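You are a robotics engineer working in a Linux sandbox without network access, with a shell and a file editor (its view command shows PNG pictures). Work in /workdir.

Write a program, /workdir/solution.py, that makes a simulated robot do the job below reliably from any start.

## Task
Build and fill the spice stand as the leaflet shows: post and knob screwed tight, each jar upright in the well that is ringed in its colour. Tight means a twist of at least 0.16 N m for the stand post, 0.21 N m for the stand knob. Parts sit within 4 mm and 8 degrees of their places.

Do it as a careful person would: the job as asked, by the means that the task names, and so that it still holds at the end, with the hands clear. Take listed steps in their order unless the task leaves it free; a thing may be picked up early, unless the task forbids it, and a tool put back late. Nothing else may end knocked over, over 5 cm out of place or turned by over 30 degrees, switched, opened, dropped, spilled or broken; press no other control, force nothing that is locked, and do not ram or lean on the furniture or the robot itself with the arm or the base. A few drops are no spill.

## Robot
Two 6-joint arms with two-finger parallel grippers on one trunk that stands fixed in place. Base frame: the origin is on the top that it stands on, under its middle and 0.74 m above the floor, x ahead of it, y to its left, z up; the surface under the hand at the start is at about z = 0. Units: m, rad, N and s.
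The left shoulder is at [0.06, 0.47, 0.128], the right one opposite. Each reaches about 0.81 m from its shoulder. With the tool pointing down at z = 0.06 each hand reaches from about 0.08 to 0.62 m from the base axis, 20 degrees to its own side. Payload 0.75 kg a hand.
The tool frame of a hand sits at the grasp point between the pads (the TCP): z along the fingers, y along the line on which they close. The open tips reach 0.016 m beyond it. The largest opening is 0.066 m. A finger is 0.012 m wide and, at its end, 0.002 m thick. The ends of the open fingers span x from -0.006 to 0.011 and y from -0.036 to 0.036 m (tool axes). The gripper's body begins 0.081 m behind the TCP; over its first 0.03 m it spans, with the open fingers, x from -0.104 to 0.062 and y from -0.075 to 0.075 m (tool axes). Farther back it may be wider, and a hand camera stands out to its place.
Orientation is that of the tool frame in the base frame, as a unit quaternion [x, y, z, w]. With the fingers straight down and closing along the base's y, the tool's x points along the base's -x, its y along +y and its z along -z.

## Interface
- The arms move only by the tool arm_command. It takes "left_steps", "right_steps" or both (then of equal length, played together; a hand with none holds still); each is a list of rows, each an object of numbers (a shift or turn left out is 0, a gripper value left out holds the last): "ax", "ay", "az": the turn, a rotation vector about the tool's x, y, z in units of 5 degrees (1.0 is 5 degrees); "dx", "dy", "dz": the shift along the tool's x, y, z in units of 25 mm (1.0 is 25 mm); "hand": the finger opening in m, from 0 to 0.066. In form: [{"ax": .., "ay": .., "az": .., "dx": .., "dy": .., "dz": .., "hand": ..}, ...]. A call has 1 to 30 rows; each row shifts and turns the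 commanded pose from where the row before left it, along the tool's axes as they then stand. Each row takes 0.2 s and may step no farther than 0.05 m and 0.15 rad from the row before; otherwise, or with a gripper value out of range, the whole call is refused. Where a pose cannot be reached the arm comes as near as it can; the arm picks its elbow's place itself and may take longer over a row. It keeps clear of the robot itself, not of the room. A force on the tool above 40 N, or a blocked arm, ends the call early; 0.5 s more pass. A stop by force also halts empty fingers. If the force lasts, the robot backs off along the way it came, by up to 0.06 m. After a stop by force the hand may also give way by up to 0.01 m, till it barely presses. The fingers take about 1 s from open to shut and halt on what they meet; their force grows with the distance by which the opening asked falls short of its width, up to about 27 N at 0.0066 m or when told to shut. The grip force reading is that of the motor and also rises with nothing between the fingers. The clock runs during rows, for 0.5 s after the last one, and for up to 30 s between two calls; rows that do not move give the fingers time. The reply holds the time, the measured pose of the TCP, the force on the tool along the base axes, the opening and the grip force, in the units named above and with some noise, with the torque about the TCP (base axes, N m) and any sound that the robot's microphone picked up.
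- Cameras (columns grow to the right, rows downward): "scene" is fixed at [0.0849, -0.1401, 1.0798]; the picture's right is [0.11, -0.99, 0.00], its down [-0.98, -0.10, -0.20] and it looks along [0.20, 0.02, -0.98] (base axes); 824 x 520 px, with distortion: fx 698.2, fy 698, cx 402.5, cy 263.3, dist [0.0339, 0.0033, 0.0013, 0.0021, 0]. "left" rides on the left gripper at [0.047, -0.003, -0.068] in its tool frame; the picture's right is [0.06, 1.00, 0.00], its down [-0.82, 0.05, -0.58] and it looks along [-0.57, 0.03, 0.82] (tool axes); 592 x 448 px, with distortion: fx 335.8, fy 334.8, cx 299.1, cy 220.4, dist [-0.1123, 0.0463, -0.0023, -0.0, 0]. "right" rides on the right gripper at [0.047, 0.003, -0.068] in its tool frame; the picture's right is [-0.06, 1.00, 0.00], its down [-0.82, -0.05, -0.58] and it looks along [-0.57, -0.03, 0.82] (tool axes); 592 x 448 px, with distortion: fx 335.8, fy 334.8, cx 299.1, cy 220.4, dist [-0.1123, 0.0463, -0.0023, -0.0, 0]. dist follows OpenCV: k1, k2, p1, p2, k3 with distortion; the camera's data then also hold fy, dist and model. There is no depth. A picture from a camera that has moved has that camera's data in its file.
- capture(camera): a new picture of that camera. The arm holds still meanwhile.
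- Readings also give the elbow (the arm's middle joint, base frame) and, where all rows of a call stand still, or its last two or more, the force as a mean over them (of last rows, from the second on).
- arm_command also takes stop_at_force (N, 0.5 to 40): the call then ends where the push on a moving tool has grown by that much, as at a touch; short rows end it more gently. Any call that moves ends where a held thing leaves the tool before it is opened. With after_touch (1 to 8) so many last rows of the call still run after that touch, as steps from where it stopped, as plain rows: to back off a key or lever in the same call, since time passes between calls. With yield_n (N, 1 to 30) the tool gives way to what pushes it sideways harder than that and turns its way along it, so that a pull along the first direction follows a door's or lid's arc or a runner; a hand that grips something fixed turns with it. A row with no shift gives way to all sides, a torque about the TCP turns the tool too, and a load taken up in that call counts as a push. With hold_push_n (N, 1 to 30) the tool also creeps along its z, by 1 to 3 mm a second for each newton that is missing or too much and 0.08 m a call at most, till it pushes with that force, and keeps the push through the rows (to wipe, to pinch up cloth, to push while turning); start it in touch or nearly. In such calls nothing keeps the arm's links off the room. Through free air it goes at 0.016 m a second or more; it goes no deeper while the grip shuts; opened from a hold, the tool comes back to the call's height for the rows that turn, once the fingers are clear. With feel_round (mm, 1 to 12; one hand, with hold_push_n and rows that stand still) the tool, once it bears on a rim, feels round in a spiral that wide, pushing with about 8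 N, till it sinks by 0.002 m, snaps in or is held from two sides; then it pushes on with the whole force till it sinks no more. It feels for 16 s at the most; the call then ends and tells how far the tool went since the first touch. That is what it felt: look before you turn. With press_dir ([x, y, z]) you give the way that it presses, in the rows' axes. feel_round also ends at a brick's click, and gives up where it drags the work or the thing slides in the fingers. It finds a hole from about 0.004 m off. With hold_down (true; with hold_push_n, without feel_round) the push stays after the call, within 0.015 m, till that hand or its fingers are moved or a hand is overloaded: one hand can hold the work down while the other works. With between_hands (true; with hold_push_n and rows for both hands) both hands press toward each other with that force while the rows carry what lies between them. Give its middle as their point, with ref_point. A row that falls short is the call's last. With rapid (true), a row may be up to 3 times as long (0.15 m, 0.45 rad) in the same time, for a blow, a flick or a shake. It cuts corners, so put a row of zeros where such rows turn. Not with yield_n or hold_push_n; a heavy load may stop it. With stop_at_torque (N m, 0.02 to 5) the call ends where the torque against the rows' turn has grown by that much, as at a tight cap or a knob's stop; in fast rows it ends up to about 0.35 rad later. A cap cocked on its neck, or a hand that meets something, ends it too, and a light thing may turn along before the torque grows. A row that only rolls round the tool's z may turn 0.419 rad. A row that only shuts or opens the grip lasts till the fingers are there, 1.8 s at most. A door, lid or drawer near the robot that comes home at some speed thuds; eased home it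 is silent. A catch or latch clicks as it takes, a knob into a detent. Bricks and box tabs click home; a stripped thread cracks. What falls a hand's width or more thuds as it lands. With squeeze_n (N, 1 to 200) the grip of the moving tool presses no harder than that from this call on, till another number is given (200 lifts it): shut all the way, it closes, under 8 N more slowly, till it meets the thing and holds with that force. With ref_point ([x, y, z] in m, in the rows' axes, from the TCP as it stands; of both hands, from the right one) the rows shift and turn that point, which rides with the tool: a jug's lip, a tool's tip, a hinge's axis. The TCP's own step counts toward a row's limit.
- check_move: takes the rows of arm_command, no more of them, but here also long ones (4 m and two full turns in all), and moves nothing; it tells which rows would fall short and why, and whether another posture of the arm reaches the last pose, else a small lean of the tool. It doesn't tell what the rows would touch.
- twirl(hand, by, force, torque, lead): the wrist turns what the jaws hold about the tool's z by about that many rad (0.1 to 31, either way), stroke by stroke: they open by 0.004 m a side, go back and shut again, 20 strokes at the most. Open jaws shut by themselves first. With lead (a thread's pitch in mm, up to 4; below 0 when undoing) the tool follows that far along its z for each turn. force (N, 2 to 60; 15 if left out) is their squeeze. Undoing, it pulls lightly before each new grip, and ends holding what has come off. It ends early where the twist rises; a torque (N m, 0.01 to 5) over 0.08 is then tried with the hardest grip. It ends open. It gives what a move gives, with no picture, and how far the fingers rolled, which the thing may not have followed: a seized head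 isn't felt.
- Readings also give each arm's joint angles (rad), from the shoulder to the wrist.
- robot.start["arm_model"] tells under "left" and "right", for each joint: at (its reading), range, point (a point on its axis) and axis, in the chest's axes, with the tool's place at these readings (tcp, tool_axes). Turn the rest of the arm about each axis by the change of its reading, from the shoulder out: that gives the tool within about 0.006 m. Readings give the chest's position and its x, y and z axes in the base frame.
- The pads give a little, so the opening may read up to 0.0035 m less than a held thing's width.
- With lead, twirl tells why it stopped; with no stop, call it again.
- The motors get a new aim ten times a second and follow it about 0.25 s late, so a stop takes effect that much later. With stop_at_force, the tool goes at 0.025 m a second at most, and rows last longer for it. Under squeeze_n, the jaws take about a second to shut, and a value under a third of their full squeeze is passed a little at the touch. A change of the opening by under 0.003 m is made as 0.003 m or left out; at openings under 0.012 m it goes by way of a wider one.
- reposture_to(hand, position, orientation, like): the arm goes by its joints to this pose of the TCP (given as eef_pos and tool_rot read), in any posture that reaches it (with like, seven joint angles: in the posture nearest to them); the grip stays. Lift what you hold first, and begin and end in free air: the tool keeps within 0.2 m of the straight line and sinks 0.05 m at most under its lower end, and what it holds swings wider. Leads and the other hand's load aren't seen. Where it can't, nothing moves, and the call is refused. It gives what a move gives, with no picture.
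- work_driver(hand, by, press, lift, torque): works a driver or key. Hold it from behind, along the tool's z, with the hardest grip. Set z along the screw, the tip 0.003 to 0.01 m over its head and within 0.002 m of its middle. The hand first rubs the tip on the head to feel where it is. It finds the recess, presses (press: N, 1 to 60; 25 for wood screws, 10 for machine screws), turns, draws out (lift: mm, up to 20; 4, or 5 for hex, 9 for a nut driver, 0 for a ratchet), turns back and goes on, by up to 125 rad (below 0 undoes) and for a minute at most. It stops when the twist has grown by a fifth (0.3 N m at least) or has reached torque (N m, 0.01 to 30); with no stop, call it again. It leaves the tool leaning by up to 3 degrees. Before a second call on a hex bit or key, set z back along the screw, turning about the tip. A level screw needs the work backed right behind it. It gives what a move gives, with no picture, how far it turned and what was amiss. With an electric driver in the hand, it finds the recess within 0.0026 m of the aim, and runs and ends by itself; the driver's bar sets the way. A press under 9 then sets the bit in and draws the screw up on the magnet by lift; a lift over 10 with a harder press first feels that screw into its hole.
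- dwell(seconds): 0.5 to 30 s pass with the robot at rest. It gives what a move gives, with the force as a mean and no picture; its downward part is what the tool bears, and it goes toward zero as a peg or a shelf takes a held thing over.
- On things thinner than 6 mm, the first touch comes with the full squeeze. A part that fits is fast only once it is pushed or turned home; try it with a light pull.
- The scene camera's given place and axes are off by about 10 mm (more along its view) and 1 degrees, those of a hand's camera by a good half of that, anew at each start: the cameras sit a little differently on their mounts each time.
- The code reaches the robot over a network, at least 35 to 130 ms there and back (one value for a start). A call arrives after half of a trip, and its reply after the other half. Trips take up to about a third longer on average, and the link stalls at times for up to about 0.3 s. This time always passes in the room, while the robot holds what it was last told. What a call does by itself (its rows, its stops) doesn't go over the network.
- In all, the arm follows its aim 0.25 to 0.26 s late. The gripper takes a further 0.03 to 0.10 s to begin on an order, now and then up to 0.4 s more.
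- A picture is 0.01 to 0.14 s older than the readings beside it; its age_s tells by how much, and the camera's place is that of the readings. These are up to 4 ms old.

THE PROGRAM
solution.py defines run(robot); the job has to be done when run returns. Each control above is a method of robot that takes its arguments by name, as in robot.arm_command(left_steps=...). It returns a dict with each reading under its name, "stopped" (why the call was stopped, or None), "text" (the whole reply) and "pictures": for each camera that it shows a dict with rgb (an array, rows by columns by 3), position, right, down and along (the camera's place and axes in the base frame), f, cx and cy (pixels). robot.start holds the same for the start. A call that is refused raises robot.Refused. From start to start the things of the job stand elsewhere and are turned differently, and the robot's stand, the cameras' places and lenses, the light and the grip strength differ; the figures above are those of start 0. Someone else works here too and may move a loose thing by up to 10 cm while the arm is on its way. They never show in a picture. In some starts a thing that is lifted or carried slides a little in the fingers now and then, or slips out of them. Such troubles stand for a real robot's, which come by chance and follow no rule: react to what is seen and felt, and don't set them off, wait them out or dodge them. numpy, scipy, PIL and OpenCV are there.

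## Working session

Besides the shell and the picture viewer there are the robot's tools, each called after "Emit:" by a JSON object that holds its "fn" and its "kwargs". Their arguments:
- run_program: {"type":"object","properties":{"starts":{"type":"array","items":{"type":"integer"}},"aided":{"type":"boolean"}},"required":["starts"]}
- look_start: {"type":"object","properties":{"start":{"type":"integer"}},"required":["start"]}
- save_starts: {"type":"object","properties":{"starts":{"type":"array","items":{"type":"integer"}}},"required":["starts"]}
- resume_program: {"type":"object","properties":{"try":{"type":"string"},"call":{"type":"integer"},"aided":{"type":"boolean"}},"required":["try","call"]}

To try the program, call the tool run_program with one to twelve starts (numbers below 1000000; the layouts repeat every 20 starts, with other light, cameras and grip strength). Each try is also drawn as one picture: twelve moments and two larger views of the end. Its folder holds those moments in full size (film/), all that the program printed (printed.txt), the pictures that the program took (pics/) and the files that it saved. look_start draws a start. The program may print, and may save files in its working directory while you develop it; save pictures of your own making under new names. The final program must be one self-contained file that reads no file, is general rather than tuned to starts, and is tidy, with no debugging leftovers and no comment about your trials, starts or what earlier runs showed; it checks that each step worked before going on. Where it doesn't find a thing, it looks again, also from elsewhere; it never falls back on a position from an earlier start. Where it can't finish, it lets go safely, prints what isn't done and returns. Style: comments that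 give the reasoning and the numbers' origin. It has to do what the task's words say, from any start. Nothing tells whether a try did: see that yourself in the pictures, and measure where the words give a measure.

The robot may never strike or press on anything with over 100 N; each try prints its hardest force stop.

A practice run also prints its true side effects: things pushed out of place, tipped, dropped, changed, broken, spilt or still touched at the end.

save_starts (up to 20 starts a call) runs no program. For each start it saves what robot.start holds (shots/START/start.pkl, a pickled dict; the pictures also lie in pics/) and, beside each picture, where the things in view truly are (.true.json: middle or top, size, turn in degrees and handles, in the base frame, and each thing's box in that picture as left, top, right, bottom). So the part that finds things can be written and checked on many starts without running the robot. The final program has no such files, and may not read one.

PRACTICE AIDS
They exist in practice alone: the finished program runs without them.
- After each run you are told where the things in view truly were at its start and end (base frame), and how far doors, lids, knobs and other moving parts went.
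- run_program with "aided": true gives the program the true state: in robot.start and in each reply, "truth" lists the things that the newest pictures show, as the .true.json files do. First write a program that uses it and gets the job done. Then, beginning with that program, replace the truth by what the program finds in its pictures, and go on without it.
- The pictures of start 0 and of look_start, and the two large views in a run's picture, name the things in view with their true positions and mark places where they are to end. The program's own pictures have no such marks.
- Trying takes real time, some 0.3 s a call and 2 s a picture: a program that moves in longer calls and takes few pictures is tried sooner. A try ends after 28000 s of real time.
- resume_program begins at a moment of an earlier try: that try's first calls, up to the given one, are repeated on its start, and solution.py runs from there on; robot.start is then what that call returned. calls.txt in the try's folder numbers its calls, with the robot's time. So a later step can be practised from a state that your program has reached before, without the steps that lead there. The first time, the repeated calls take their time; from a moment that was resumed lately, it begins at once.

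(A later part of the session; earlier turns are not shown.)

View /workdir/v_a.png

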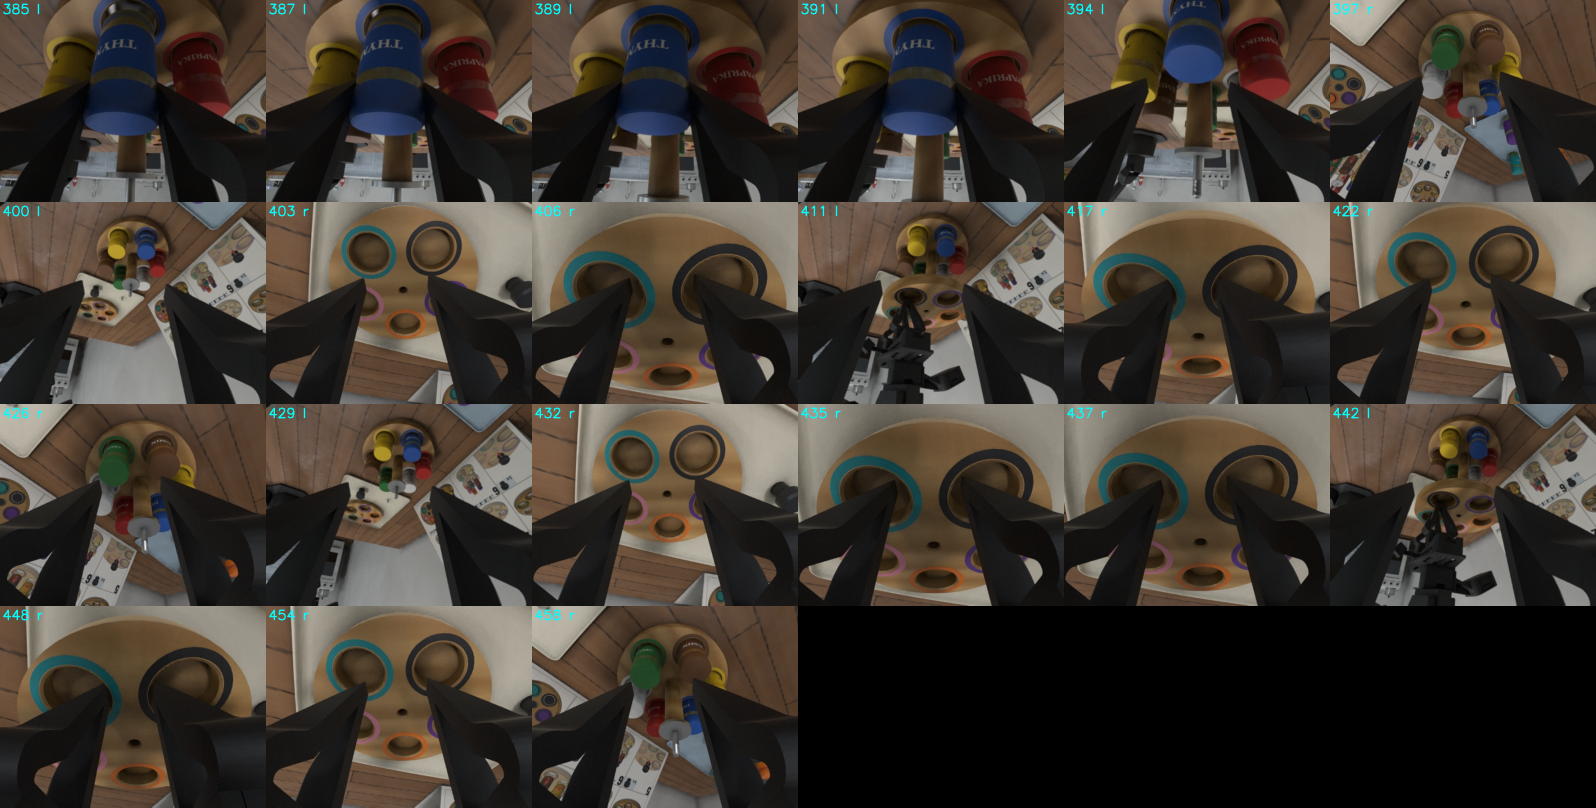

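```bash
cd /workdir && wc -l src/*.py && cat src/i_job.py
```

```text
   119 src/a_base.py
   216 src/b_parts.py
   308 src/c_vision.py
    86 src/d_linkage.py
    88 src/e_room.py
   261 src/f_arm.py
   367 src/g_lookout.py
   170 src/h_plan.py
   505 src/i_job.py
  2120 total
# ---------------------------------------------------------------------------------------------
# The job

class Job:
    SHOULDERS = {"left": (0.06, 0.47, 0.128), "right": (0.06, -0.47, 0.128)}
    # The wrist reads 0.05 N m on a free thread, with 0.025 of noise. A part is tight once five
    # readings have passed its TWIST, which leaves it near 0.28 N m. A tighter knob would screw the
    # post on further, and the tier round with it.
    TWIST, RUNNING = {POST: 0.24, KNOB: 0.275}, 0.11
    # How far over its seat a screwed part comes to rest on its thread.
    THREAD = {POST: 0.0055, KNOB: 0.008}
    # The hand's aim sinks by this much for a stroke. The arm's give turns that into a push of
    # 2 N per mm, which keeps the stand on the table; a harder one lets the knob drag the tier.
    PRESS = {POST: 0.0045, KNOB: 0.002}

    def __init__(self, robot):
        self.robot, self.room = robot, Room(self.SHOULDERS.values())
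        self.places = self.room.places
        self.arms = [Arm(robot, side, Linkage(at), self.room)
                     for side, at in self.SHOULDERS.items()]
        self.lookout = Lookout(self.room, self.arms)
        self.placing = {part: placing_grips(part) for part in SEATS}
        self.carrying = {part: carrying_grips(part) for part in SEATS}
        self.came_from = None  # Where the part in hand was taken.
        self.relayed, self.troubled = set(), False

    def seat(self, part):
        plate, place, _ = SEATS[part]
        return self.places[plate] @ place

    def posture(self, arm, part, T, *how):
        tool, _ = best_posture(arm, part, T, *how)
        if tool is None:
            raise Trouble(f"the {arm.side} hand has no room for the {part.name}")
        return tool

    # Taking and leaving

    def see(self, arm, part, others=()):
        """Measure a part and others from where the hand is; all must be where they were."""
        self.lookout.unsure.add(part)
        self.lookout.review(arm.look(), {part, *others})
        if self.lookout.unsure:
            raise Trouble("not where expected: " + names(self.lookout.unsure))

    def centre(self, arm, part, grip):
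        """With the open fingers round a part, put them right by what the camera shows."""
        within = 0.0012 if part in self.TWIST else 0.002
        for _ in range(4):
            self.see(arm, part)
            T = min(holding_poses(arm, part, self.places[part], grip.in_hand),
                    key=lambda T: np.linalg.norm(T - arm.tool()))
            if apart(T, arm.tool()) < 1.2 * within and abs((T - arm.tool())[2, 3]) < 0.004:
                return
            if arm.sweep(arm.linkage.joints(T), arm.q()) > 0.05:
                raise Trouble(f"the {part.name} doesn't lie between the fingers as expected")
            arm.settle(T, within)

    def approach(self, arm, part, grip):
        """Look at a part from close by, then lower the open fingers round it."""
        def tool():
            return self.posture(arm, part, self.places[part], grip.in_hand, grip.wide, 0.02)

        grip.cost += 0.002  # If this goes wrong, the next try may do better with another grip.
        arm.grip_used = grip
        arm.grip(grip.wide)
        T = tool()
        back = T @ shift(z=-0.075)
        arm.travel(back if arm.clearance(arm.linkage.joints(back)) > 0.01 else arm.above(T, 0.06))
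        self.see(arm, part, self.lookout.loose_parts(self.places[part], 0.2))
        T = tool()
        arm.travel(arm.above(T, 0.05))
        if arm.slide(T, stop_at_force=25):
            raise Trouble(f"the hand met something on its way down to the {part.name}")
        self.centre(arm, part, grip)

    def pick(self, arm, part, grip):
        self.approach(arm, part, grip)
        arm.grip(0.0)
        self.came_from = self.places.pop(part)
        arm.held, arm.in_hand = part, inverse(arm.tool()) @ self.came_from
        self.check_hold(arm)
        arm.rise(0.05)
        self.check_hold(arm)

    def check_hold(self, arm):
        if not arm.holds(arm.grip_used):
            raise Trouble(f"the fingers stand {arm.gap * 1000:.0f} mm apart: "
                          f"they don't hold the {arm.held.name}")

    def let_go(self, arm, T):
        """Open the fingers and rise; the part is then expected at T."""
        part = arm.held
        arm.grip(arm.grip_used.narrow)
        arm.held = None
        self.room.put(part, T)
        self.lookout.unsure.add(part)
        arm.rise(0.04)

    # Putting in place

    def sight(self, arm, watcher):
        """The held part's offset from its seat, and the seat, from one picture by the watcher."""
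        plate, place, _ = SEATS[arm.held]
        view = self.lookout.look(watcher)
        if watcher is not arm:
            view.tool = arm.tool()
        self.check_hold(arm)
        self.lookout.measure_held(arm, view)
        fit, shown = self.lookout.near(view, plate, 0.008)
        if fit:
            self.room.put(plate, fit.pose)
        elif shown > 0.2:
            self.lookout.unsure.add(plate)
            raise Trouble(f"the {plate.name} is not where it was")
        seat = (fit.pose if fit else self.places[plate]) @ place
        return inverse(seat) @ view.tool @ arm.in_hand, seat

    def seating(self, arm, seat):
        """The tool's pose with the held part in its seat."""
        part = arm.held
        return self.posture(arm, part, seat, arm.in_hand, arm.grip_used.narrow, hover(part),
                            wiggle(part))

    def align(self, arm, watcher):
        """Bring the held part over its stud or well. Gives the last sighting."""
        part, height = arm.held, hover(arm.held)
        # The chamfers catch 2 mm on a stud and 3.5 mm in a well; each move errs by 0.8 mm.
        within = 0.0013 if part in JARS.values() else 0.0008
        for attempt in range(7):
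            off, seat = self.sight(arm, watcher)
            if (np.hypot(*off[:2, 3]) < within + 0.00015 * attempt
                    and abs(off[2, 3] - height) < 0.004 and lean(off) < 2 * DEG):
                return off, seat
            T = self.seating(arm, seat)
            if off[2, 3] < height - 0.004:
                arm.rise(height + 0.008 - off[2, 3])
            arm.slide(shift(z=height) @ T)
            arm.settle(shift(z=height) @ T, within, arm.in_hand[:3, 3])
        raise Trouble(f"the {part.name} can't be brought over its place")

    def ease(self, arm, off, seat, height):
        """Move the held part from this offset down to a height over its seat, and most of the
        way to its middle. A jar is twisted to and fro meanwhile. The tier is moved to and fro
        along four lines as it passes the stud's ledge, and so comes over its middle."""
        by, T = seat[:3, :3] @ (height * UP - off[:3, 3] * (0.7, 0.7, 1)), arm.aimed()
        ways = [twisted(T, arm.in_hand, 0, way * wiggle(arm.held)) for way in (0, 1, -1, 0)]
        shares = 0.55, 0.7, 0.9, 1
        if arm.held is TIER and height < TIER.height < off[2, 3] + 0.002:
            ways = [T, *(shift(*r * way) @ T for way in circle(8)[:4] for r in (0.003, -0.003)), T]
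            shares = np.linspace(0.3, 1, len(ways))
        arm.slide(*(shift(*by * (1, 1, share)) @ way for share, way in zip(shares, ways)),
                  stop_at_force=25)

    def lower(self, arm, watcher, rest):
        """Carry the held part to its stud or well and lower it till it rests this far over its
        seat. Gives its pose there."""
        part = arm.held
        arm.travel(arm.above(self.seating(arm, self.seat(part)), hover(part) + 0.025))
        for _ in range(5):
            off, seat = self.align(arm, watcher)
            for _ in range(7):
                goal, at_least = step_down(part, off[2, 3], rest)
                self.ease(arm, off, seat, goal)
                off, seat = self.sight(arm, watcher)
                if off[2, 3] < rest + 0.003:
                    return seat @ off
                if off[2, 3] > at_least:
                    break
            arm.rise(hover(part) + 0.01 - off[2, 3])
        raise Trouble(f"the {part.name} doesn't go down into its place")

    def misfit(self, part, off):
        """What is amiss with a part at this offset from its seat, or None. The task allows 4 mm
        and 8 degrees; the rest is left for the error of the measurement."""
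        turn = np.linalg.norm(to_vector(off)[3:]) if isinstance(part, Plate) else lean(off)
        distance = np.linalg.norm(apply(off, part.middle) - part.middle)
        if distance > 0.003 or turn > 4.5 * DEG:
            return f"the {part.name} is {distance * 1000:.0f} mm and {turn / DEG:.0f} degrees off"
        return None

    def check_seat(self, view, part):
        """Count a part to the stand if this picture shows it in its place."""
        plate, place, _ = SEATS[part]
        on, fit = self.lookout.near(view, plate, 0.008)[0], self.lookout.near(view, part, 0.006)[0]
        if not fit:
            raise Trouble(f"the {part.name} is not seen in its place")
        seat = (on.pose if on else self.places[plate]) @ place
        amiss = self.misfit(part, inverse(seat) @ fit.pose)
        if amiss:
            self.room.put(part, fit.pose)
            raise Trouble(amiss)
        self.accept(part)

    def accept(self, part):
        self.places[part] = self.seat(part)
        self.room.stand.add(part)
        self.lookout.unsure.discard(part)

    def stroke(self, arm, part):
        """Turn the gripped part as far as the wrist goes; tells whether it has become tight."""
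        arm.slide(shift(z=-self.PRESS[part]) @ arm.aimed())
        easy = hard = 0
        for _ in range(60):
            left = arm.ROLL - arm.command[5]
            if left < 0.04:
                return False
            # The twist grows over the last radian of the thread; that is felt out in small steps.
            if easy < 4:
                arm.roll(0.04)
                twist = -arm.reply[arm.side + "_ft_torque"][2] * arm.tool()[2, 2]
                easy = easy + 1 if twist < self.RUNNING else 0
                hard += twist > self.TWIST[part]
                if hard == 5 or twist > self.TWIST[part] + 0.1:
                    return True
            else:
                arm.roll(left, 0.19, stop_at_torque=0.08)
                easy = 0
        raise Trouble(f"the {part.name} turns stiffly but doesn't get tight")

    def tighten(self, arm, part, grip):
        """Screw down the part that stands on its stud between the fingers. The post takes four
        turns and the knob six."""
        for _ in range(10):
            arm.grip(0.0)
            tight = arm.holds(grip) and self.stroke(arm, part)
            arm.grip(grip.wide)
            if tight:
                arm.rise(0.03)
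                return self.check_seat(arm.look(), part)
            arm.roll(-arm.ROLL - arm.command[5])
            self.lookout.review(arm.look(), [SEATS[part][0]])
            self.centre(arm, part, grip)
        raise Trouble(f"the {part.name} doesn't get tight")

    def post_watcher(self, arm):
        """The held tier fills its own hand's picture, so the other hand watches from the side."""
        watcher = next(other for other in self.arms if other is not arm)
        target = self.places[FOOT][:3, 3] + 0.09 * UP
        for view in self.lookout.views_of(target, 0.36, 46, self.room.stand, [watcher]):
            fit, _ = self.lookout.near(view, FOOT)
            if fit:
                self.room.put(FOOT, fit.pose)
                return watcher
        self.lookout.unsure.add(FOOT)
        raise Trouble(f"the {watcher.side} hand can't watch the post")

    # Setting down elsewhere

    def over_spot(self, arm, spot):
        """The tool's pose with the held part 8 mm over a spot. The room is judged there: the part
        may sit a little deeper in the fingers than planned, and their tips may touch the table."""
        return self.posture(arm, arm.held, shift(z=0.008) @ spot, arm.in_hand,
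                            arm.grip_used.narrow, 0.03)

    def put_aside(self, arm, spot):
        part = arm.held
        arm.travel(arm.above(self.over_spot(arm, spot), 0.032))
        with contextlib.suppress(Trouble):  # The last measurement will do for setting it down.
            self.lookout.measure_held(arm, arm.look())
        self.check_hold(arm)
        T = self.over_spot(arm, spot)
        arm.slide(shift(z=0.004) @ T)
        arm.settle(shift(z=0.004) @ T, 0.004)
        arm.slide(shift(z=-0.01) @ T, stop_at_force=25)
        self.let_go(arm, spot)
        self.see(arm, part)
        under_top = apply(spot, part.skin)[:, 2].max() + Fingers.TIP - arm.tool()[2, 3]
        if under_top > 0.005:
            arm.rise(under_top + 0.01)

    def spare_spots(self, part, radius, views):
        """Places with a flat, bare surface this far round them: those that a picture shows in
        one tint, away from all that is recorded but this part."""
        spots = grid((0.16, 0.45), (-0.4, 0.4), 0.01) + 0.002 * UP
        rings = np.vstack([r * circle(16) for r in np.array([0.3, 0.7, 1]) * (radius + 0.014)])
        bare = np.zeros(len(spots), bool)
        for view in views:
            tints = tint(view.colours(view.pixels(spots[:, None] + rings)))
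            bare |= abs(tints - tints.mean(axis=1, keepdims=True)).max(axis=(1, 2)) < 0.035
        room = self.room.clearance(spots[:, None] + 0.015 * UP, -1, [part]) - radius
        spots = spots[bare & (room > 0.025)]
        # Those that both arms reach best come first.
        spots = spots[np.argsort(np.max([np.linalg.norm(spots - arm.linkage.shoulder, axis=1)
                                         for arm in self.arms], axis=0))]
        while len(spots):
            yield spots[0]
            spots = spots[np.linalg.norm(spots - spots[0], axis=1) > 0.03]

    def stops(self, part, views):
        """Spare poses for a part: those where it stands, and those where it lies."""
        standing = [resting(part, spot) for spot in self.spare_spots(part, part.radius, views)]
        if isinstance(part, Plate):
            return standing, []
        spots = self.spare_spots(part, max(part.radius, part.height / 2 - 0.005), views)
        return standing, [resting(part, spot, heading * DEG) for spot in spots
                          for heading in range(0, 360, 45)]

    def onward(self, part, T):
        """The best next move for a part at this pose: to its place if it stands, else upright."""
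        self.room.hands.clear()  # The other hand will be out of the way.
        grips, goal = self.placing[part], self.seat(part)
        if lean(T) > 45 * DEG:
            grips, goal = self.carrying[part], resting(part, T[:3, 3] * (1, 1, 0) + 0.002 * UP)
        return best_move(part, takes(self.arms, part, T, grips), goal)

    def relay(self, part, stops, better_than, onward=True):
        """Set a part down at one of these poses, if that move and the one onward are rated
        better than this. Tells whether it did."""
        self.room.hands.clear()
        ways = takes(self.arms, part, self.places[part], self.carrying[part])
        ways, found = [way for way in ways if way.rating > better_than], []
        for stop in stops:
            move = best_move(part, ways, stop)
            if move.rating > better_than:
                rating = min(move.rating, self.onward(part, stop).rating if onward else 1)
                found += [(rating, move, stop)] if rating > better_than else []
            if len(found) == 6:
                break
        if found:
            _, move, stop = max(found, key=lambda f: f[0])
            self.lookout.make_way(move.arm)
            self.pick(move.arm, part, move.grip)
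            self.put_aside(move.arm, stop)
        return bool(found)

    def roll_out(self, part):
        """Roll a lying part away from what it lies against; tells whether there was a way."""
        def room(T):
            return self.room.clearance(apply(T, part.skin), -1, [part])

        self.room.hands.clear()
        T = self.places[part]
        for _, arm, grip in takes(self.arms, part, T, raking_grips(part)):
            tool, _ = best_posture(arm, part, T, grip.in_hand, grip.wide, 0.05)
            push = shift(*-0.018 * np.sign(grip.in_hand[1, 3]) * unit(tool[:3, 1] * (1, 1, 0)))
            if (room(push @ T) > room(T) + 0.003
                    and best_posture(arm, part, push @ T, grip.in_hand, grip.wide, 0.05)[1] > -1):
                self.lookout.make_way(arm)
                self.approach(arm, part, grip)
                arm.slide(push @ arm.aimed(), stop_at_force=25)
                self.room.put(part, push @ self.places[part])
                self.lookout.unsure.add(part)
                arm.rise(0.05)
                return True
        return False

    def make_room(self, part, views):
        """Move away a loose part that may hinder this one; tells whether there was one."""
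        def distance(T):
            return min(apart(T, self.places[part]), apart(T, self.seat(part)))

        others = set(self.places) - self.room.stand - {part}
        for other in sorted(others, key=lambda other: distance(self.places[other])):
            if distance(self.places[other]) < 0.11:
                stops = itertools.chain(*self.stops(other, views))
                if self.relay(other, [T for T in stops if distance(T) > 0.11], 0.0, onward=False):
                    return True
        return False

    def detour(self, part):
        """Bring a part that can't go straight to its place a step nearer to it. Moves with a few
        mm to spare come first: a closer look may shift the record by that much."""
        views, fallen = self.lookout.table_views(), lean(self.places[part]) > 45 * DEG
        standing, lying = self.stops(part, views)
        lying = lying if fallen else []
        if not (self.relay(part, standing, 0.003) or self.relay(part, lying, 0.005)
                or self.relay(part, lying, 0.001) or fallen and self.roll_out(part)
                or self.relay(part, standing + lying, NO_MOVE.rating)
                or self.make_room(part, views)):
            self.lookout.unsure.add(part)
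            raise Trouble(f"there is no way to bring the {part.name} to its place")

    # The order of work

    def install(self, part):
        """Take a part a step on toward its place, from wherever it is."""
        self.lookout.make_sure()
        off = inverse(self.seat(part)) @ self.places[part]
        if part not in self.TWIST and not self.misfit(part, off):
            return self.accept(part)
        standing = lean(off) < 45 * DEG
        rating, arm, grip = self.onward(part, self.places[part]) if standing else NO_MOVE
        if not arm:
            return self.detour(part)
        # With less than 9 mm to spare, a way in two moves may be the safer one for a jar.
        if rating < 0.009 and part in JARS.values() and part not in self.relayed:
            self.relayed.add(part)
            if self.relay(part, self.stops(part, self.lookout.table_views())[0], rating + 0.003):
                return None
        self.lookout.make_way(arm)
        if (part in self.TWIST and np.hypot(*off[:2, 3]) < 0.004 and lean(off) < 5 * DEG
                and abs(off[2, 3]) < self.THREAD[part] + 0.003):
            self.approach(arm, part, grip)
            return self.tighten(arm, part, grip)
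        watcher = self.post_watcher(arm) if part is TIER else arm
        self.pick(arm, part, grip)
        if part in self.TWIST:
            self.room.put(part, self.lower(arm, watcher, self.THREAD[part]))
            arm.held = None
            return self.tighten(arm, part, grip)
        self.lower(arm, watcher, 0.0)
        self.let_go(arm, self.seat(part))
        return self.check_seat(self.lookout.look(watcher), part)

    def recover(self):
        """After a trouble: get the hands clear and empty, and doubt what may have been hit."""
        for arm in self.arms:
            arm.read(self.robot.dwell(seconds=0.5))
            if arm.held and not arm.holds(arm.grip_used):
                part, arm.held = arm.held, None
                T = arm.tool() @ arm.in_hand
                self.lookout.lose(part, apply(T, part.middle))
                self.lookout.unsure.update(self.lookout.loose_parts(T, 0.15), [self.room.top()])
            if arm.shut and not arm.held:
                arm.grip(arm.grip_used.narrow)
            if arm.clearance(arm.q()) < arm.MARGIN:
                arm.rise(0.05)
        for arm in self.arms:
            if arm.held:
                self.free_hand(arm)

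    def free_hand(self, arm):
        """Set the held part back where it stood, or else on a spare place."""
        def stops():
            if not lean(self.came_from):
                yield self.came_from
            yield from itertools.chain(*self.stops(part, self.lookout.table_views()))

        part = arm.held
        for stop in stops():
            self.lookout.make_way(arm)
            try:
                self.over_spot(arm, stop)
            except Trouble:
                continue
            return self.put_aside(arm, stop)
        raise Trouble(f"there is no place to set the {part.name} down")

    def look_over(self, jars):
        """Each jar of a filled plate must show in its well once more, or it is done again."""
        middle = np.mean([apply(self.places[jar], jar.middle) for jar in jars], axis=0)
        for view in self.lookout.views_of(middle, ignore=self.room.stand):
            jars = {jar for jar in jars if not self.lookout.near(view, jar)[0]}
            if not jars:
                return
        self.room.stand -= jars
        self.lookout.unsure |= jars
        raise Trouble("no longer seen in place: " + names(jars))

    def set_down_anyhow(self, arm):
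        """Lower the held part where it is till it rests on something, and let go."""
        drop = self.room.height_over(apply(arm.tool() @ arm.in_hand, arm.held.skin)).min()
        arm.slide(shift(z=-drop) @ arm.tool(), stop_at_force=15)
        self.let_go(arm, arm.tool() @ arm.in_hand)

    def attempt(self, step, *arguments):
        """Try a step, after clearing up the last trouble; tells whether it went well."""
        try:
            if self.troubled:
                self.recover()
                self.troubled = False
            step(*arguments)
        except Exception as trouble:  # Whatever it is, the hands must not stay as they are.
            print("Trouble:", trouble)
            self.troubled = True
        return not self.troubled

    def complete(self, step):
        """Do one step of the leaflet; tells whether it is done. Wells far from the jars' side are
        filled first, and a jar that gives trouble waits till the others have made room."""
        tries, failures = collections.Counter(), collections.Counter()
        while not self.room.stand.issuperset(step):
            part = min(set(step) - self.room.stand,
                       key=lambda part: (failures[part] // 3, self.seat(part)[1, 3]))
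            if tries[part] == 16 or 3 in self.lookout.vain_searches.values():
                return False
            tries[part] += 1
            failures[part] += not self.attempt(self.install, part)
            if len(step) > 1 and self.room.stand.issuperset(step):
                self.attempt(self.look_over, step)
        return True

    def clear_hands(self):
        """End with both hands empty and away from the work."""
        for _ in range(4):
            if self.attempt(self.lookout.make_way):
                return
            for arm in self.arms:
                if arm.held:
                    self.troubled = False
                    self.attempt(self.set_down_anyhow, arm)

    def work(self):
        if any(self.attempt(self.lookout.prepare) for _ in range(4)):
            for step in STEPS:
                if not self.complete(step):
                    break
        self.clear_hands()
        undone = set(SEATS) - self.room.stand
        print("Not in place: " + names(undone) if undone else "The stand is built and filled.")


def run(robot):
    Job(robot).work()
```

```bash
cd /workdir && cat src/h_plan.py src/g_lookout.py
```

```text
# ---------------------------------------------------------------------------------------------
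# Choosing grips

class Grip:
    """A way to hold a part: its pose in the tool frame, its width between the pads, the openings
    before it is taken and after it is let go, and how much less this grip is liked (in m of
    clearance)."""

    def __init__(self, in_hand, width, wide, narrow, cost=0.0):
        self.in_hand, self.width = in_hand, width
        self.wide, self.narrow, self.cost = wide, narrow, cost


Move = collections.namedtuple("Move", "rating arm grip")
NO_MOVE = Move(-1.0, None, None)


def grip_at(point, axes, pad):
    """A part's pose in the tool frame, with this spot of the pads at this point of the part."""
    return inverse(pose(axes, point - axes @ pad))


def grips_across(part, heights, tilts, pad=(0.003, 0, 0.008)):
    """Grips on a turned part at these heights, the first being the best, and at these tilts in
    degrees. At a tilt of 10 the camera sees a jar's side, and its well under it."""
    found, wide, narrow = [], 2 * part.radius + 0.02, 2 * part.radius + 0.012
    for height, tilt in itertools.product(heights, tilts):
        width = round(2 * part.radius_at(height), 3)
        found.append(Grip(grip_at(height * UP, facing(0, tilt * DEG), pad), width, wide, narrow,
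                          0.0001 * min(abs(tilt - 10), 40) + 0.05 * abs(heights[0] - height)))
    return found


def placing_grips(part):
    if part is TIER:
        # By the wall between two wells, with the middle of the tier before the camera and the
        # fingertips 11 mm down in the wells.
        wells, pad = list(TIER.wells.values()), (0.003, 0, Fingers.TIP - 0.011)
        return [Grip(grip_at((a + b) / 2, facing(bearing(-a - b)), pad), 0.025, 0.042, 0.040)
                for a, b in zip(wells, np.roll(wells, 1, axis=0))]
    if part in (POST, KNOB):
        # The post's flange and the lower edge of the knob's head lie 10 mm behind the fingertips
        # and on the wrist's axis, ready to be turned.
        return grips_across(part, [0.103 if part is POST else 0.0211], [0], (0, 0, 0.004))
    # Beyond 30 degrees the well drops out of the picture.
    return grips_across(part, [0.056], [0, 10, 20, 30])


def carrying_grips(part):
    """Grips for moving a part however it lies; none in which the camera sees it end on."""
    if part is TIER:
        return placing_grips(part)
    heights = {POST: [0.055], KNOB: [0.028, 0.006]}.get(part, [0.056, 0.038, 0.018])
    return grips_across(part, heights, [*range(-140, -59, 10), *range(-20, 121, 10)])


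def raking_grips(part):
    """No true grips: the open fingers reach only 9 mm down a lying part, and one of them stands
    right beside it, where a gap is too narrow for more."""
    if part is TIER:
        return []
    heights = {POST: [0.055], KNOB: [0.028]}.get(part, [0.038, 0.064, 0.012])
    radius, found = part.radius_at(heights[0]), []
    for side in (1, -1):
        pad = 0.003, side * (Arm.OPEN / 2 - radius), Fingers.TIP + radius - 0.009
        found += grips_across(part, heights, [-120, -100, -80, 60, 80, 100], pad)
    return [Grip(grip.in_hand, grip.width, Arm.OPEN, Arm.OPEN, grip.cost) for grip in found]


def holding_poses(arm, part, T, in_hand):
    """The tool's poses for holding a part at T. A turned part may be taken from any side: the
    first is the one that the hand is turned to now or, if the part lies, has the pads level."""
    if isinstance(part, Plate):
        return np.array([T @ inverse(in_hand)])
    axes = (arm.tool() @ in_hand)[:3, :3]
    if 45 * DEG < lean(T) < 135 * DEG:
        axes = turn_onto(UP, T[:3, 2]) @ rot_z(bearing(T[:3, 2]))
    axes = turn_onto(axes[:, 2], T[:3, 2]) @ axes
    return np.array([pose(axes @ rot_z(a * DEG), T[:3, 3]) @ inverse(in_hand)
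                     for a in range(0, 360, 15)])


def twisted(tool, in_hand, height, angle):
    """The tool's pose with the part that it holds raised and turned about its own axis."""
    return shift(z=height) @ tool @ in_hand @ pose(rot_z(angle)) @ inverse(in_hand)


def best_posture(arm, part, T, in_hand, gap, rise, twist=0.0):
    """The tool's best pose for holding a part at T, and a rating of the room that the hand has
    there and on its way straight down from `rise` above, twisting the part to and fro; None
    where it has none."""
    tools = holding_poses(arm, part, T, in_hand)
    # The fingers point downward and, so that they come down on either side, stand abreast.
    tools = tools[(tools[:, 2, 2] < -0.25) & (abs(tools[:, 2, 1]) < 0.3)]
    if not len(tools):
        return None, -1.0
    way = dict.fromkeys([(0, 0), (rise / 2, twist), (rise / 2, -twist), (rise, 0)])
    q = np.array([[arm.linkage.joints(twisted(tool, in_hand, *step)) for step in way]
                  for tool in tools])
    slack = arm.slack(q.reshape(-1, 6)).reshape(-1, len(way))
    inside = (slack[:, 0] > -arm.STRETCH / 2) & (slack.min(axis=1) > -arm.STRETCH)
    if not inside.any():
        return None, -1.0
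    tools, q, slack = tools[inside], q[inside], slack[inside].min(axis=1)
    floor = min(Room.TRAY_FLOOR, apply(T, part.skin)[:, 2].min())
    clear = arm.clearance(q.reshape(-1, 6), hand_skin(gap), floor, [part], arm.STRETCH)
    clear = clear.reshape(-1, len(way)).min(axis=1)
    rating = (np.minimum(clear, 0.014) + 0.3 * np.minimum(slack, 0.02)
              - 0.002 * (1 + tools[:, 2, 2]) - 0.008 * abs(tools[:, 2, 1])
              - 0.0015 * abs(q[:, 0, 5]) - 0.003 * arm.sweep(q[:, 0], arm.q()).clip(0, 0.3))
    # A hand that is already there doesn't turn for a small gain.
    there = np.linalg.norm(tools[:, :3, :3] - arm.tool()[:3, :3], axis=(1, 2)) < 0.15
    there &= apart(T, arm.tool()) < 0.08
    k = np.where(clear > 0.003, rating + 0.004 * there, -1).argmax()
    return (tools[k], rating[k]) if clear[k] > 0.003 else (None, -1.0)


def takes(arms, part, T, grips):
    """The ways to take a part that is at T, each as its rating, arm and grip; the best first."""
    found = []
    for arm, grip in itertools.product(arms, grips):
        tool, rating = best_posture(arm, part, T, grip.in_hand, grip.wide, 0.05)
        if tool is not None:
            found.append(Move(rating - grip.cost, arm, grip))
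    return sorted(found, key=lambda move: -move.rating)


def best_move(part, ways, end):
    """Of these ways to take a part, the best for setting it down at a pose, or NO_MOVE."""
    best = NO_MOVE
    for rating, arm, grip in ways:
        if rating > best.rating:
            tool, at_end = best_posture(arm, part, end, grip.in_hand, grip.narrow, hover(part),
                                        wiggle(part) if lean(end) < DEG else 0.0)
            if tool is not None and at_end - grip.cost > best.rating:
                best = Move(min(rating, at_end - grip.cost), arm, grip)
    return best


def resting(part, spot, heading=None):
    """A part's pose with its middle over a spot: upright, or lying with its top that way."""
    if heading is None:
        return shift(*spot + (part.height if isinstance(part, Plate) else 0) * UP)
    axes = rot_z(heading) @ rot_y(np.pi / 2)
    return pose(axes, spot + part.radius * UP - part.height / 2 * axes[:, 2])


def hover(part):
    """The height over its seat at which a part is lined up: 5 mm clear of the stud or rim."""
    return SEATS[part][2] + 0.005


def wiggle(part):
    """A well is only 1 mm wider than its jar. Twisted to and fro by this much on its way in,
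    the jar slips off the well's bevel instead of sticking there."""
    return 4 * DEG if part in JARS.values() else 0.0


def step_down(part, height, rest):
    """From a height over its seat: the next one to aim a part at, and the one that it must get
    down to. Till it is past each ledge the steps are short, so that it is hardly pressed there.
    The tier meets a second ledge where the stud's thread ends."""
    for ledge in [SEATS[part][2]] + [TIER.height] * (part is TIER):
        if height > ledge - 0.0018:
            return ledge - (0.009 if wiggle(part) else 0.006), ledge - 0.0018
        if height > ledge - 0.005:
            return height - 0.004, height - 0.001
    return rest - 0.002, height - 0.001


# ---------------------------------------------------------------------------------------------
# Knowing where the parts are

def grid(x, y, step, z=(0, 0)):
    """Points this far apart that fill the spans in x, y and z."""
    spans = (np.linspace(a, b, 1 + int(round((b - a) / step))) for a, b in (x, y, z))
    return np.stack(np.meshgrid(*spans), axis=-1).reshape(-1, 3)


def every_way(part, middles, axes):
    """The feet and axes of a turned part that has its pivot at any of these points, and any of
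    these axes."""
    axes = np.repeat(axes, len(middles), axis=0)
    return np.resize(middles, axes.shape) - part.pivot[2] * axes, axes


class Lookout:
    """Keeps the room's record true, with the hands' cameras: the scene camera may look past an
    arm or along the table. `unsure` holds the parts whose recorded place no picture has
    confirmed yet, or that one has missed there; `lost` holds those that have to be searched
    for, with the point to begin at."""
    TABLE = (0.02, 0.52), (-0.68, 0.54)  # As far as the hands can work, in x and in y.
    MIDDLE = np.array([0.33, -0.05, 0.0])

    def __init__(self, room, arms):
        self.room, self.places, self.arms = room, room.places, arms
        self.unsure, self.lost, self.vain_searches = set(), {}, collections.Counter()
        self.chance = np.random.default_rng(0)

    def make_way(self, arm=None):
        for other in self.arms:
            if other is not arm:
                other.park()

    def viewpoints(self, arm, target, distances):
        """Clear postures in which the camera sees the target just short of the fingertips (27
        degrees from the tool's axis), and the ways from the target to the camera."""
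        outward, tools = bearing(target - arm.linkage.shoulder), []
        for turn, slant, distance in itertools.product(range(-150, 151, 25), range(10, 60, 12),
                                                       distances):
            axes = facing(outward + turn * DEG, (slant - 27) * DEG)
            eye = target + distance * rot_z(outward + turn * DEG) @ rot_y(-slant * DEG) @ UP
            tools.append(pose(axes, eye - axes @ arm.mount[:3, 3]))
        q = np.array([arm.linkage.joints(T) for T in tools])
        # The fingers stay above the post's height, in case a part stands where none is recorded.
        clear = (arm.clearance(q) > 0.04) & (np.array(tools)[:, 2, 3] > 0.17)
        return q[clear], (np.array(tools) @ arm.mount)[clear, :3, 3] - target

    def sight_foot(self, arm):
        """Fit the camera's mount to the fingers, and the foot to nine very different views."""
        self.make_way(arm)
        x, y, _ = target = self.places[FOOT][:3, 3]
        q, _ = self.viewpoints(arm, target, (0.24, 0.3, 0.36))
        if not len(q):
            raise Trouble(f"the {arm.side} hand can't get a view of the foot")
        chosen = [q[arm.sweep(q, np.median(q, axis=0)).argmin()]]
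        while len(chosen) < 9:
            chosen.append(q[np.min([arm.sweep(q, c) for c in chosen], axis=0).argmax()])
        views, mounts = [], []
        while chosen:
            nearest = chosen.pop(int(arm.sweep(np.array(chosen), arm.q()).argmin()))
            arm.travel(arm.linkage.tool(nearest))
            views.append(arm.capture())
            mounts.append(to_vector(inverse(arm.linkage.tool(arm.reading)) @ views[-1].pose))
        arm.given_mount = from_vector(np.mean(mounts, axis=0))
        region = (x - 0.18, x + 0.18, y - 0.18, y + 0.18)
        fits = [(view, find_plate(view, FOOT, FOOT.height, region)) for view in views]
        fits = [(view, fit) for view, fit in fits if fit.hits > 120]
        if len(fits) < 5:
            raise Trouble(f"the {arm.side} camera saw the foot too seldom")
        gain = colour_gain([(view, fit.pose) for view, fit in fits])
        arm.gain = arm.gain * gain
        # In the mean of the pictures only the fingers stay sharp.
        steady = copy.copy(views[0])
        steady.rgb = (np.mean([view.rgb for view in views], axis=0) * gain).astype(np.float32)
        steady.pose = arm.given_mount
        fingers = find_fingers(steady, arm.gap, np.eye(4))
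        if fingers.hits < 50:
            raise Trouble(f"the {arm.side} camera doesn't show its fingers clearly")
        arm.mount = inverse(fingers.pose) @ arm.given_mount
        for view, fit in fits:
            fit.pose = inverse(view.pose) @ fit.pose
        return [(arm.reading_of(view), fit) for view, fit in fits]

    def calibrate(self):
        """Find the foot and calibrate both arms on it."""
        fits = (self.anywhere(view, FOOT) for view in self.search_views(self.MIDDLE))
        fit = next(filter(None, fits), None)
        if not fit:
            raise Trouble("the foot is not to be found")
        self.places[FOOT] = shift(z=FOOT.height)
        self.room.put(FOOT, fit.pose)
        foot, worst = fit_linkages({arm: self.sight_foot(arm) for arm in self.arms},
                                   self.places[FOOT])
        self.room.put(FOOT, foot)
        # The first arm looks once more, in case the foot has been moved meanwhile.
        fits = (self.near(view, FOOT)[0] for view in self.views_of(foot[:3, 3], arms=self.arms[:1]))
        if worst > 8 or not any(fit and apart(fit.pose, foot) < 0.005 for fit in fits):
            raise Trouble("the views of the foot don't agree")

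    def survey(self):
        """Make a first record of what stands to the left and to the right of the foot."""
        targets = self.places[FOOT][:3, 3] + [(0, 0.3, 0), (0, -0.3, 0)]
        views = [view for target in targets
                 for view in itertools.islice(self.views_of(target, 0.36, 15, each=3), 3)]
        for part in (TIER, *JARS.values(), POST, KNOB):
            fits = list(filter(None, (self.anywhere(view, part) for view in views)))
            if fits:
                # A sheen can give a lid another colour in one picture, so the pictures vote.
                best = max(fits, key=lambda fit: fit.score + sum(
                    other.score for other in fits if apart(other.pose, fit.pose) < 0.02))
                self.room.put(part, best.pose)
                self.unsure.add(part)
            else:
                self.lose(part, targets[0 if part in JARS.values() else 1])

    def prepare(self):
        self.calibrate()
        self.survey()

    def lip(self, view, part):
        """The near half of the white jar's well, in convex pieces. That jar alone is painted
        down to its bottom edge, and a fit would take the well's lip for that edge."""
        if part is not JARS["white"]:
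            return []
        well = apply(self.places[FOOT], FOOT.wells["white"])
        out = circle(12) @ rot_z(bearing(view.pose[:3, 3] - well) - np.pi / 2).T
        return [well + np.vstack([0.019 * out[i:i + 2], 0.045 * out[i:i + 2]]) for i in range(6)]

    def uncovered(self, view, part):
        """The view without what may stand before this part."""
        T, eye = self.places[part], view.pose
        things = {**self.places, **{arm.held: arm.tool() @ arm.in_hand
                                    for arm in self.arms if arm.held}}
        hulls = self.lip(view, part)
        for other, S in things.items():
            if Plate in (type(part), type(other)):
                covers = apply(S, other.middle)[2] > apply(T, part.middle)[2]
            else:
                covers = (other not in self.places or apart(S, eye) < apart(T, eye)
                          and apply(S, other.skin)[:, 2].max() > apply(T, part.skin)[:, 2].min())
            if covers and other is not part:
                hulls += [apply(S, skin_of([solid])) for solid in other.solids]
        return view.without(hulls)

    def near(self, view, part, reach=0.012):
        """The fit of a part within this reach of its recorded place, or None; and the share of
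        its edges that would show there."""
        T, view = self.places[part], self.uncovered(view, part)
        edges = part.edges(apply(inverse(T), view.pose[:3, 3]))[0]
        shown = view.shows(apply(T, edges))
        if shown * len(edges) < 25:
            return None, shown
        # Only a part that has fallen is likely to have tipped or to lie higher or lower.
        fallen = 3 if lean(T) else 1
        if isinstance(part, Plate):
            spread = [0.005, 0.005, 0.002 * fallen, 0.008 * fallen, 0.008 * fallen, 0.05]
            starts = sorted(grid((-reach, reach), (-reach, reach), reach / 2), key=np.linalg.norm)
            fits = (fit_edges(view, part, shift(*start) @ T, spread, (10, 5, 3, 1.5))
                    for start in starts)
            return next((fit for fit in fits if fit.hits >= 20 and fit.share > 0.6), None), shown
        distance = np.linalg.norm(apply(T, part.middle) - view.pose[:3, 3])
        step = np.clip(distance / 60, 0.002, 0.004)
        middles = apply(T, part.pivot) + grid((-reach, reach), (-reach, reach), step)
        # The two ends of a lying jar are easily mixed up from afar.
        axes = [T[:3, 2], -T[:3, 2]] if lean(T) > 45 * DEG else [T[:3, 2]]
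        fit = find_turned(view, part, *every_way(part, middles, axes), step,
                          [0.01, 0.01, 0.003 * fallen, 0.04 * fallen, 0.04 * fallen, 1e-6], T)
        return (fit if self.believable(part, fit) else None), shown

    def believable(self, part, fit):
        """Wood grain and shadows meet up to 60 % of a turned part's outline, the part itself
        mostly over 70 %. An empty well can pass for a tipped jar, but one sunk in the plate."""
        if not fit or fit.share < 0.6:
            return False
        axis = apply(fit.pose, np.outer([0.25, 0.5, 0.75], part.height * UP))
        return lean(fit.pose) < 15 * DEG or self.room.height_over(axis).min() > 0.4 * part.radius

    def surface(self, step):
        """Points on the table or the trays' floors, and on the plates where these cover them."""
        spots = grid(*self.TABLE, step)
        spots[:, 2] = np.maximum(1 - self.room.height_over(spots + UP), 0.003)
        return spots

    def anywhere(self, view, part, last=None, wrong=()):
        """Search a picture for a part that stands on the table. One that was lost at the point
        `last` may also have fallen, but is not at the points known to be wrong."""
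        if isinstance(part, Plate):
            fit = max((find_plate(view, part, part.height + z, np.ravel(self.TABLE))
                       for z in ([0.002] if last is None else np.arange(0.002, 0.14, 0.044))),
                      key=lambda f: f.hits)
            return fit if fit.hits > 80 and fit.share > (0.7 if last is None else 0.4) else None
        # Other parts and the dark insides of the wells could be taken for it.
        wells = np.vstack([apply(T, list(p.wells.values())) for p, T in self.places.items()
                           if isinstance(p, Plate)])
        whole, view = view, view.without(well + 0.021 * circle(12) for well in wells)
        others = [p for p in self.places if isinstance(p, Turned)
                  and (p not in self.room.stand or SEATS[p][0] is self.room.top())]
        rest = view.without(apply(self.places[p], p.skin) for p in others)
        spots = self.surface(0.004)
        low = spots[spots[:, 2] < 0.01]
        searches = [(rest, low + part.pivot, [UP], 0.004, 0.02)]
        if last is not None:
            raised = np.vstack([spots[spots[:, 2] > 0.01], wells - 0.016 * UP])
            on_head = np.vstack([low, raised]) + part.height * UP - part.pivot
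            heap = np.vstack([grid((-0.12, 0.12), (-0.12, 0.12), 0.008) + (*last[:2], z)
                              for z in np.arange(0.03, 0.2, 0.03)])
            heap = heap[self.room.height_over(heap) > 0.01]
            # A jar may also lean in the well that it was left in, by up to 40 degrees.
            leaning = last + grid((-0.025, 0.025), (-0.025, 0.025), 0.005, (-0.01, -0.005))
            if np.linalg.norm(wells - last, axis=1).min() < 0.035:
                searches.insert(0, (whole, leaning, sphere(400)[350:], 0.005, 0.15))
            searches += [(rest, raised + part.pivot, [UP], 0.004, 0.02),
                         (rest, self.surface(0.007) + part.radius * UP, circle(24), 0.007, 0.15),
                         (rest, on_head, [-UP], 0.004, 0.02),
                         (view, heap, sphere(120), 0.008, 0.2)]
        fits = []
        for picture, middles, axes, step, loose in searches:
            for point in wrong:
                middles = middles[np.linalg.norm(middles - point, axis=1) > 0.02]
            fit = find_turned(picture, part, *every_way(part, middles, axes), step,
                              [0.01, 0.01, loose / 15, loose, loose, 1e-6])
            if self.believable(part, fit) and fit.hits > 45:
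                fits.append(fit)
                if fit.share > 0.72 and fit.hits > 80:
                    break
        return max(fits, key=lambda f: f.score, default=None)

    def review(self, view, parts):
        """Bring the record of these parts up to date from a picture. Gives their fits."""
        fits = {}
        for part in set(parts) & set(self.places):
            fit, shown = self.near(view, part, 0.016 if part in self.unsure else 0.008)
            if fit and shown > (0.15 if isinstance(part, Plate) else 0.35):
                fits[part] = fit
            elif shown > 0.7:
                self.unsure.add(part)
        # A shift that the parts share is the arm's own error in this posture, up to 10 mm. The
        # hidden ones go along with it, and one that has shifted otherwise needs another look.
        shifts = {p: apply(fit.pose, p.middle) - apply(self.places[p], p.middle)
                  for p, fit in fits.items()}
        shared = np.median(list(shifts.values()), axis=0) if len(shifts) > 2 else None
        for part in set(parts) & set(self.places):
            if part in fits:
                self.room.put(part, fits[part].pose)
                self.unsure.discard(part)
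                if shared is not None and np.linalg.norm(shifts[part] - shared) > 0.008:
                    self.unsure.add(part)
            elif shared is not None:
                self.room.put(part, shift(*shared) @ self.places[part])
        return fits

    def loose_parts(self, around, reach):
        return [p for p, T in self.places.items()
                if p not in self.room.stand and apart(T, around) < reach]

    def views_of(self, target, distance=0.27, slant=30, ignore=(), arms=None, each=2):
        """Pictures of a point from several sides by each hand in turn, the nearer hand first,
        from about this distance and this many degrees off the vertical."""
        for arm in arms or sorted(self.arms, key=lambda a: abs(target - a.linkage.shoulder)[1]):
            self.make_way(arm)
            q, rays = self.viewpoints(arm, target, distance * np.array([0.85, 1, 1.25]))
            if len(q):
                sight = target + np.linspace(0.02, 0.6, 20)[:, None] * rays[:, None]
                cost = ((self.room.clearance(sight, -1, (arm.side, *ignore)) < 0.01)
                        + 2 * abs(np.linalg.norm(rays, axis=1) / distance - 1)
                        + abs(np.arccos(unit(rays)[:, 2]) - slant * DEG)
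                        + 0.3 * arm.sweep(q, arm.q()) + 0.1 * abs(q[:, 5]))
                sides = unit(rays[:, :2])
                for _ in range(each):
                    best = (cost + 10 * (arm.clearance(q) < 0.02)).argmin()
                    cost += 1.5 * (sides @ sides[best] > np.cos(40 * DEG))
                    arm.travel(arm.linkage.tool(q[best]))
                    yield self.look(arm)

    def table_views(self):
        """A picture of the table's middle by each empty hand, with the parts blotted out."""
        hulls = [apply(T, part.skin) for part, T in self.places.items()]
        return [view.without(hulls) for arm in self.arms if not arm.held
                for view in self.views_of(np.array([0.25, 0.2 * arm.linkage.shoulder[1], 0]),
                                          0.36, 15, arms=[arm], each=1)]

    def look(self, arm):
        """A picture by one hand, with the other arm and the arms' bases blotted out."""
        shapes = [shape for other in self.arms if other is not arm for shape in other.shapes()]
        shapes += [apply(T, skin_of(solids)) for T, solids in self.room.bases]
        return arm.look().without(shapes)

    def inspect(self, part, proof=1):
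        """Go and look at a part and what stands round it; tells whether the pictures show it
        there, with this many more edge points met than missed. One picture counts 60 at most."""
        for view in self.views_of(apply(self.places[part], part.middle), ignore=[part]):
            self.unsure.add(part)
            fits = self.review(view, {part, *self.loose_parts(self.places[part], 0.2)})
            proof -= min(fits[part].score, 60) if part in fits else 0
            if proof <= 0 and part not in self.unsure:
                break
        if proof <= 0:
            self.unsure.discard(part)
        return proof <= 0

    def search_views(self, last):
        """The table bit by bit, beginning where a part was last known. The slant is left to
        chance, so that a second search looks behind other things than the first."""
        spots = grid((0.2, 0.44), (-0.6, 0.42), 0.24)
        yield from self.views_of(last * (1, 1, 0), 0.33, self.chance.uniform(10, 25))
        for target in sorted(spots, key=lambda spot: np.linalg.norm(spot - last)):
            yield from itertools.islice(self.views_of(target, 0.36, self.chance.uniform(10, 35)), 2)

    def lose(self, part, last):
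        self.lost[part] = last
        self.unsure.discard(part)
        if part not in self.room.stand:
            self.places.pop(part, None)

    def find(self, part):
        """Search for a lost part. A find must be borne out by at least two more pictures."""
        last, wrong = self.lost[part], []
        self.lose(part, last)
        for view in self.search_views(last):
            for _ in range(2):
                fit = self.anywhere(view, part, last, wrong)
                if not fit:
                    break
                self.room.put(part, fit.pose)
                if self.inspect(part, 85):
                    del self.lost[part]
                    return
                self.lose(part, last)
                wrong.append(apply(fit.pose, part.pivot))
        self.vain_searches[part] += 1
        self.unsure |= set(self.places) - self.room.stand  # It may have been taken for another.
        raise Trouble(f"the {part.name} is not to be found")

    def make_sure(self):
        """Look at all doubtful parts, then search for the lost ones."""
        while self.unsure or self.lost:
            part = min(self.unsure or self.lost, key=lambda p: p.name)
            if part in self.lost:
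                self.find(part)
            elif not self.inspect(part):
                self.lose(part, apply(self.places[part], part.middle))

    def measure_held(self, arm, view):
        """Measure how a part sits in the fingers: it may have slid, or swung about the line
        between the pads."""
        part = arm.held
        view = view.without(self.lip(view, part))
        swung = [view.tool @ pose(rot_y(a * DEG), 0.008 * UP) @ shift(z=-0.008) @ arm.in_hand
                 for a in sorted(range(-32, 33, 4), key=abs)]
        if isinstance(part, Plate):
            fit = max((fit_edges(view, part, T, [0.005] * 3 + [0.05] * 3, (16, 8, 4, 2, 1.5))
                       for T in swung[:9]), key=lambda f: f.score)
        else:
            slides = grid((-0.008, 0.008), (0, 0), 0.002, (-0.01, 0.024)) @ view.tool[:3, :3].T
            fit = find_turned(view, part, np.vstack([T[:3, 3] + slides for T in swung]),
                              np.repeat([T[:3, 2] for T in swung], len(slides), axis=0), 0.002,
                              [0.005] * 3 + [0.06, 0.06, 1e-6], swung[0])
            # Faint rims let a fit stray in depth, so a change must fit clearly better.
            kept = fit_edges(view, part, swung[0], [0.0005] * 3 + [0.005, 0.005, 1e-6], (3, 1.5))
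            fit = kept if fit and fit.score < kept.score + 8 else fit
        if not fit or fit.share < 0.45:
            raise Trouble(f"the {part.name} is not seen in the fingers")
        arm.in_hand = inverse(view.tool) @ fit.pose
        return fit
```

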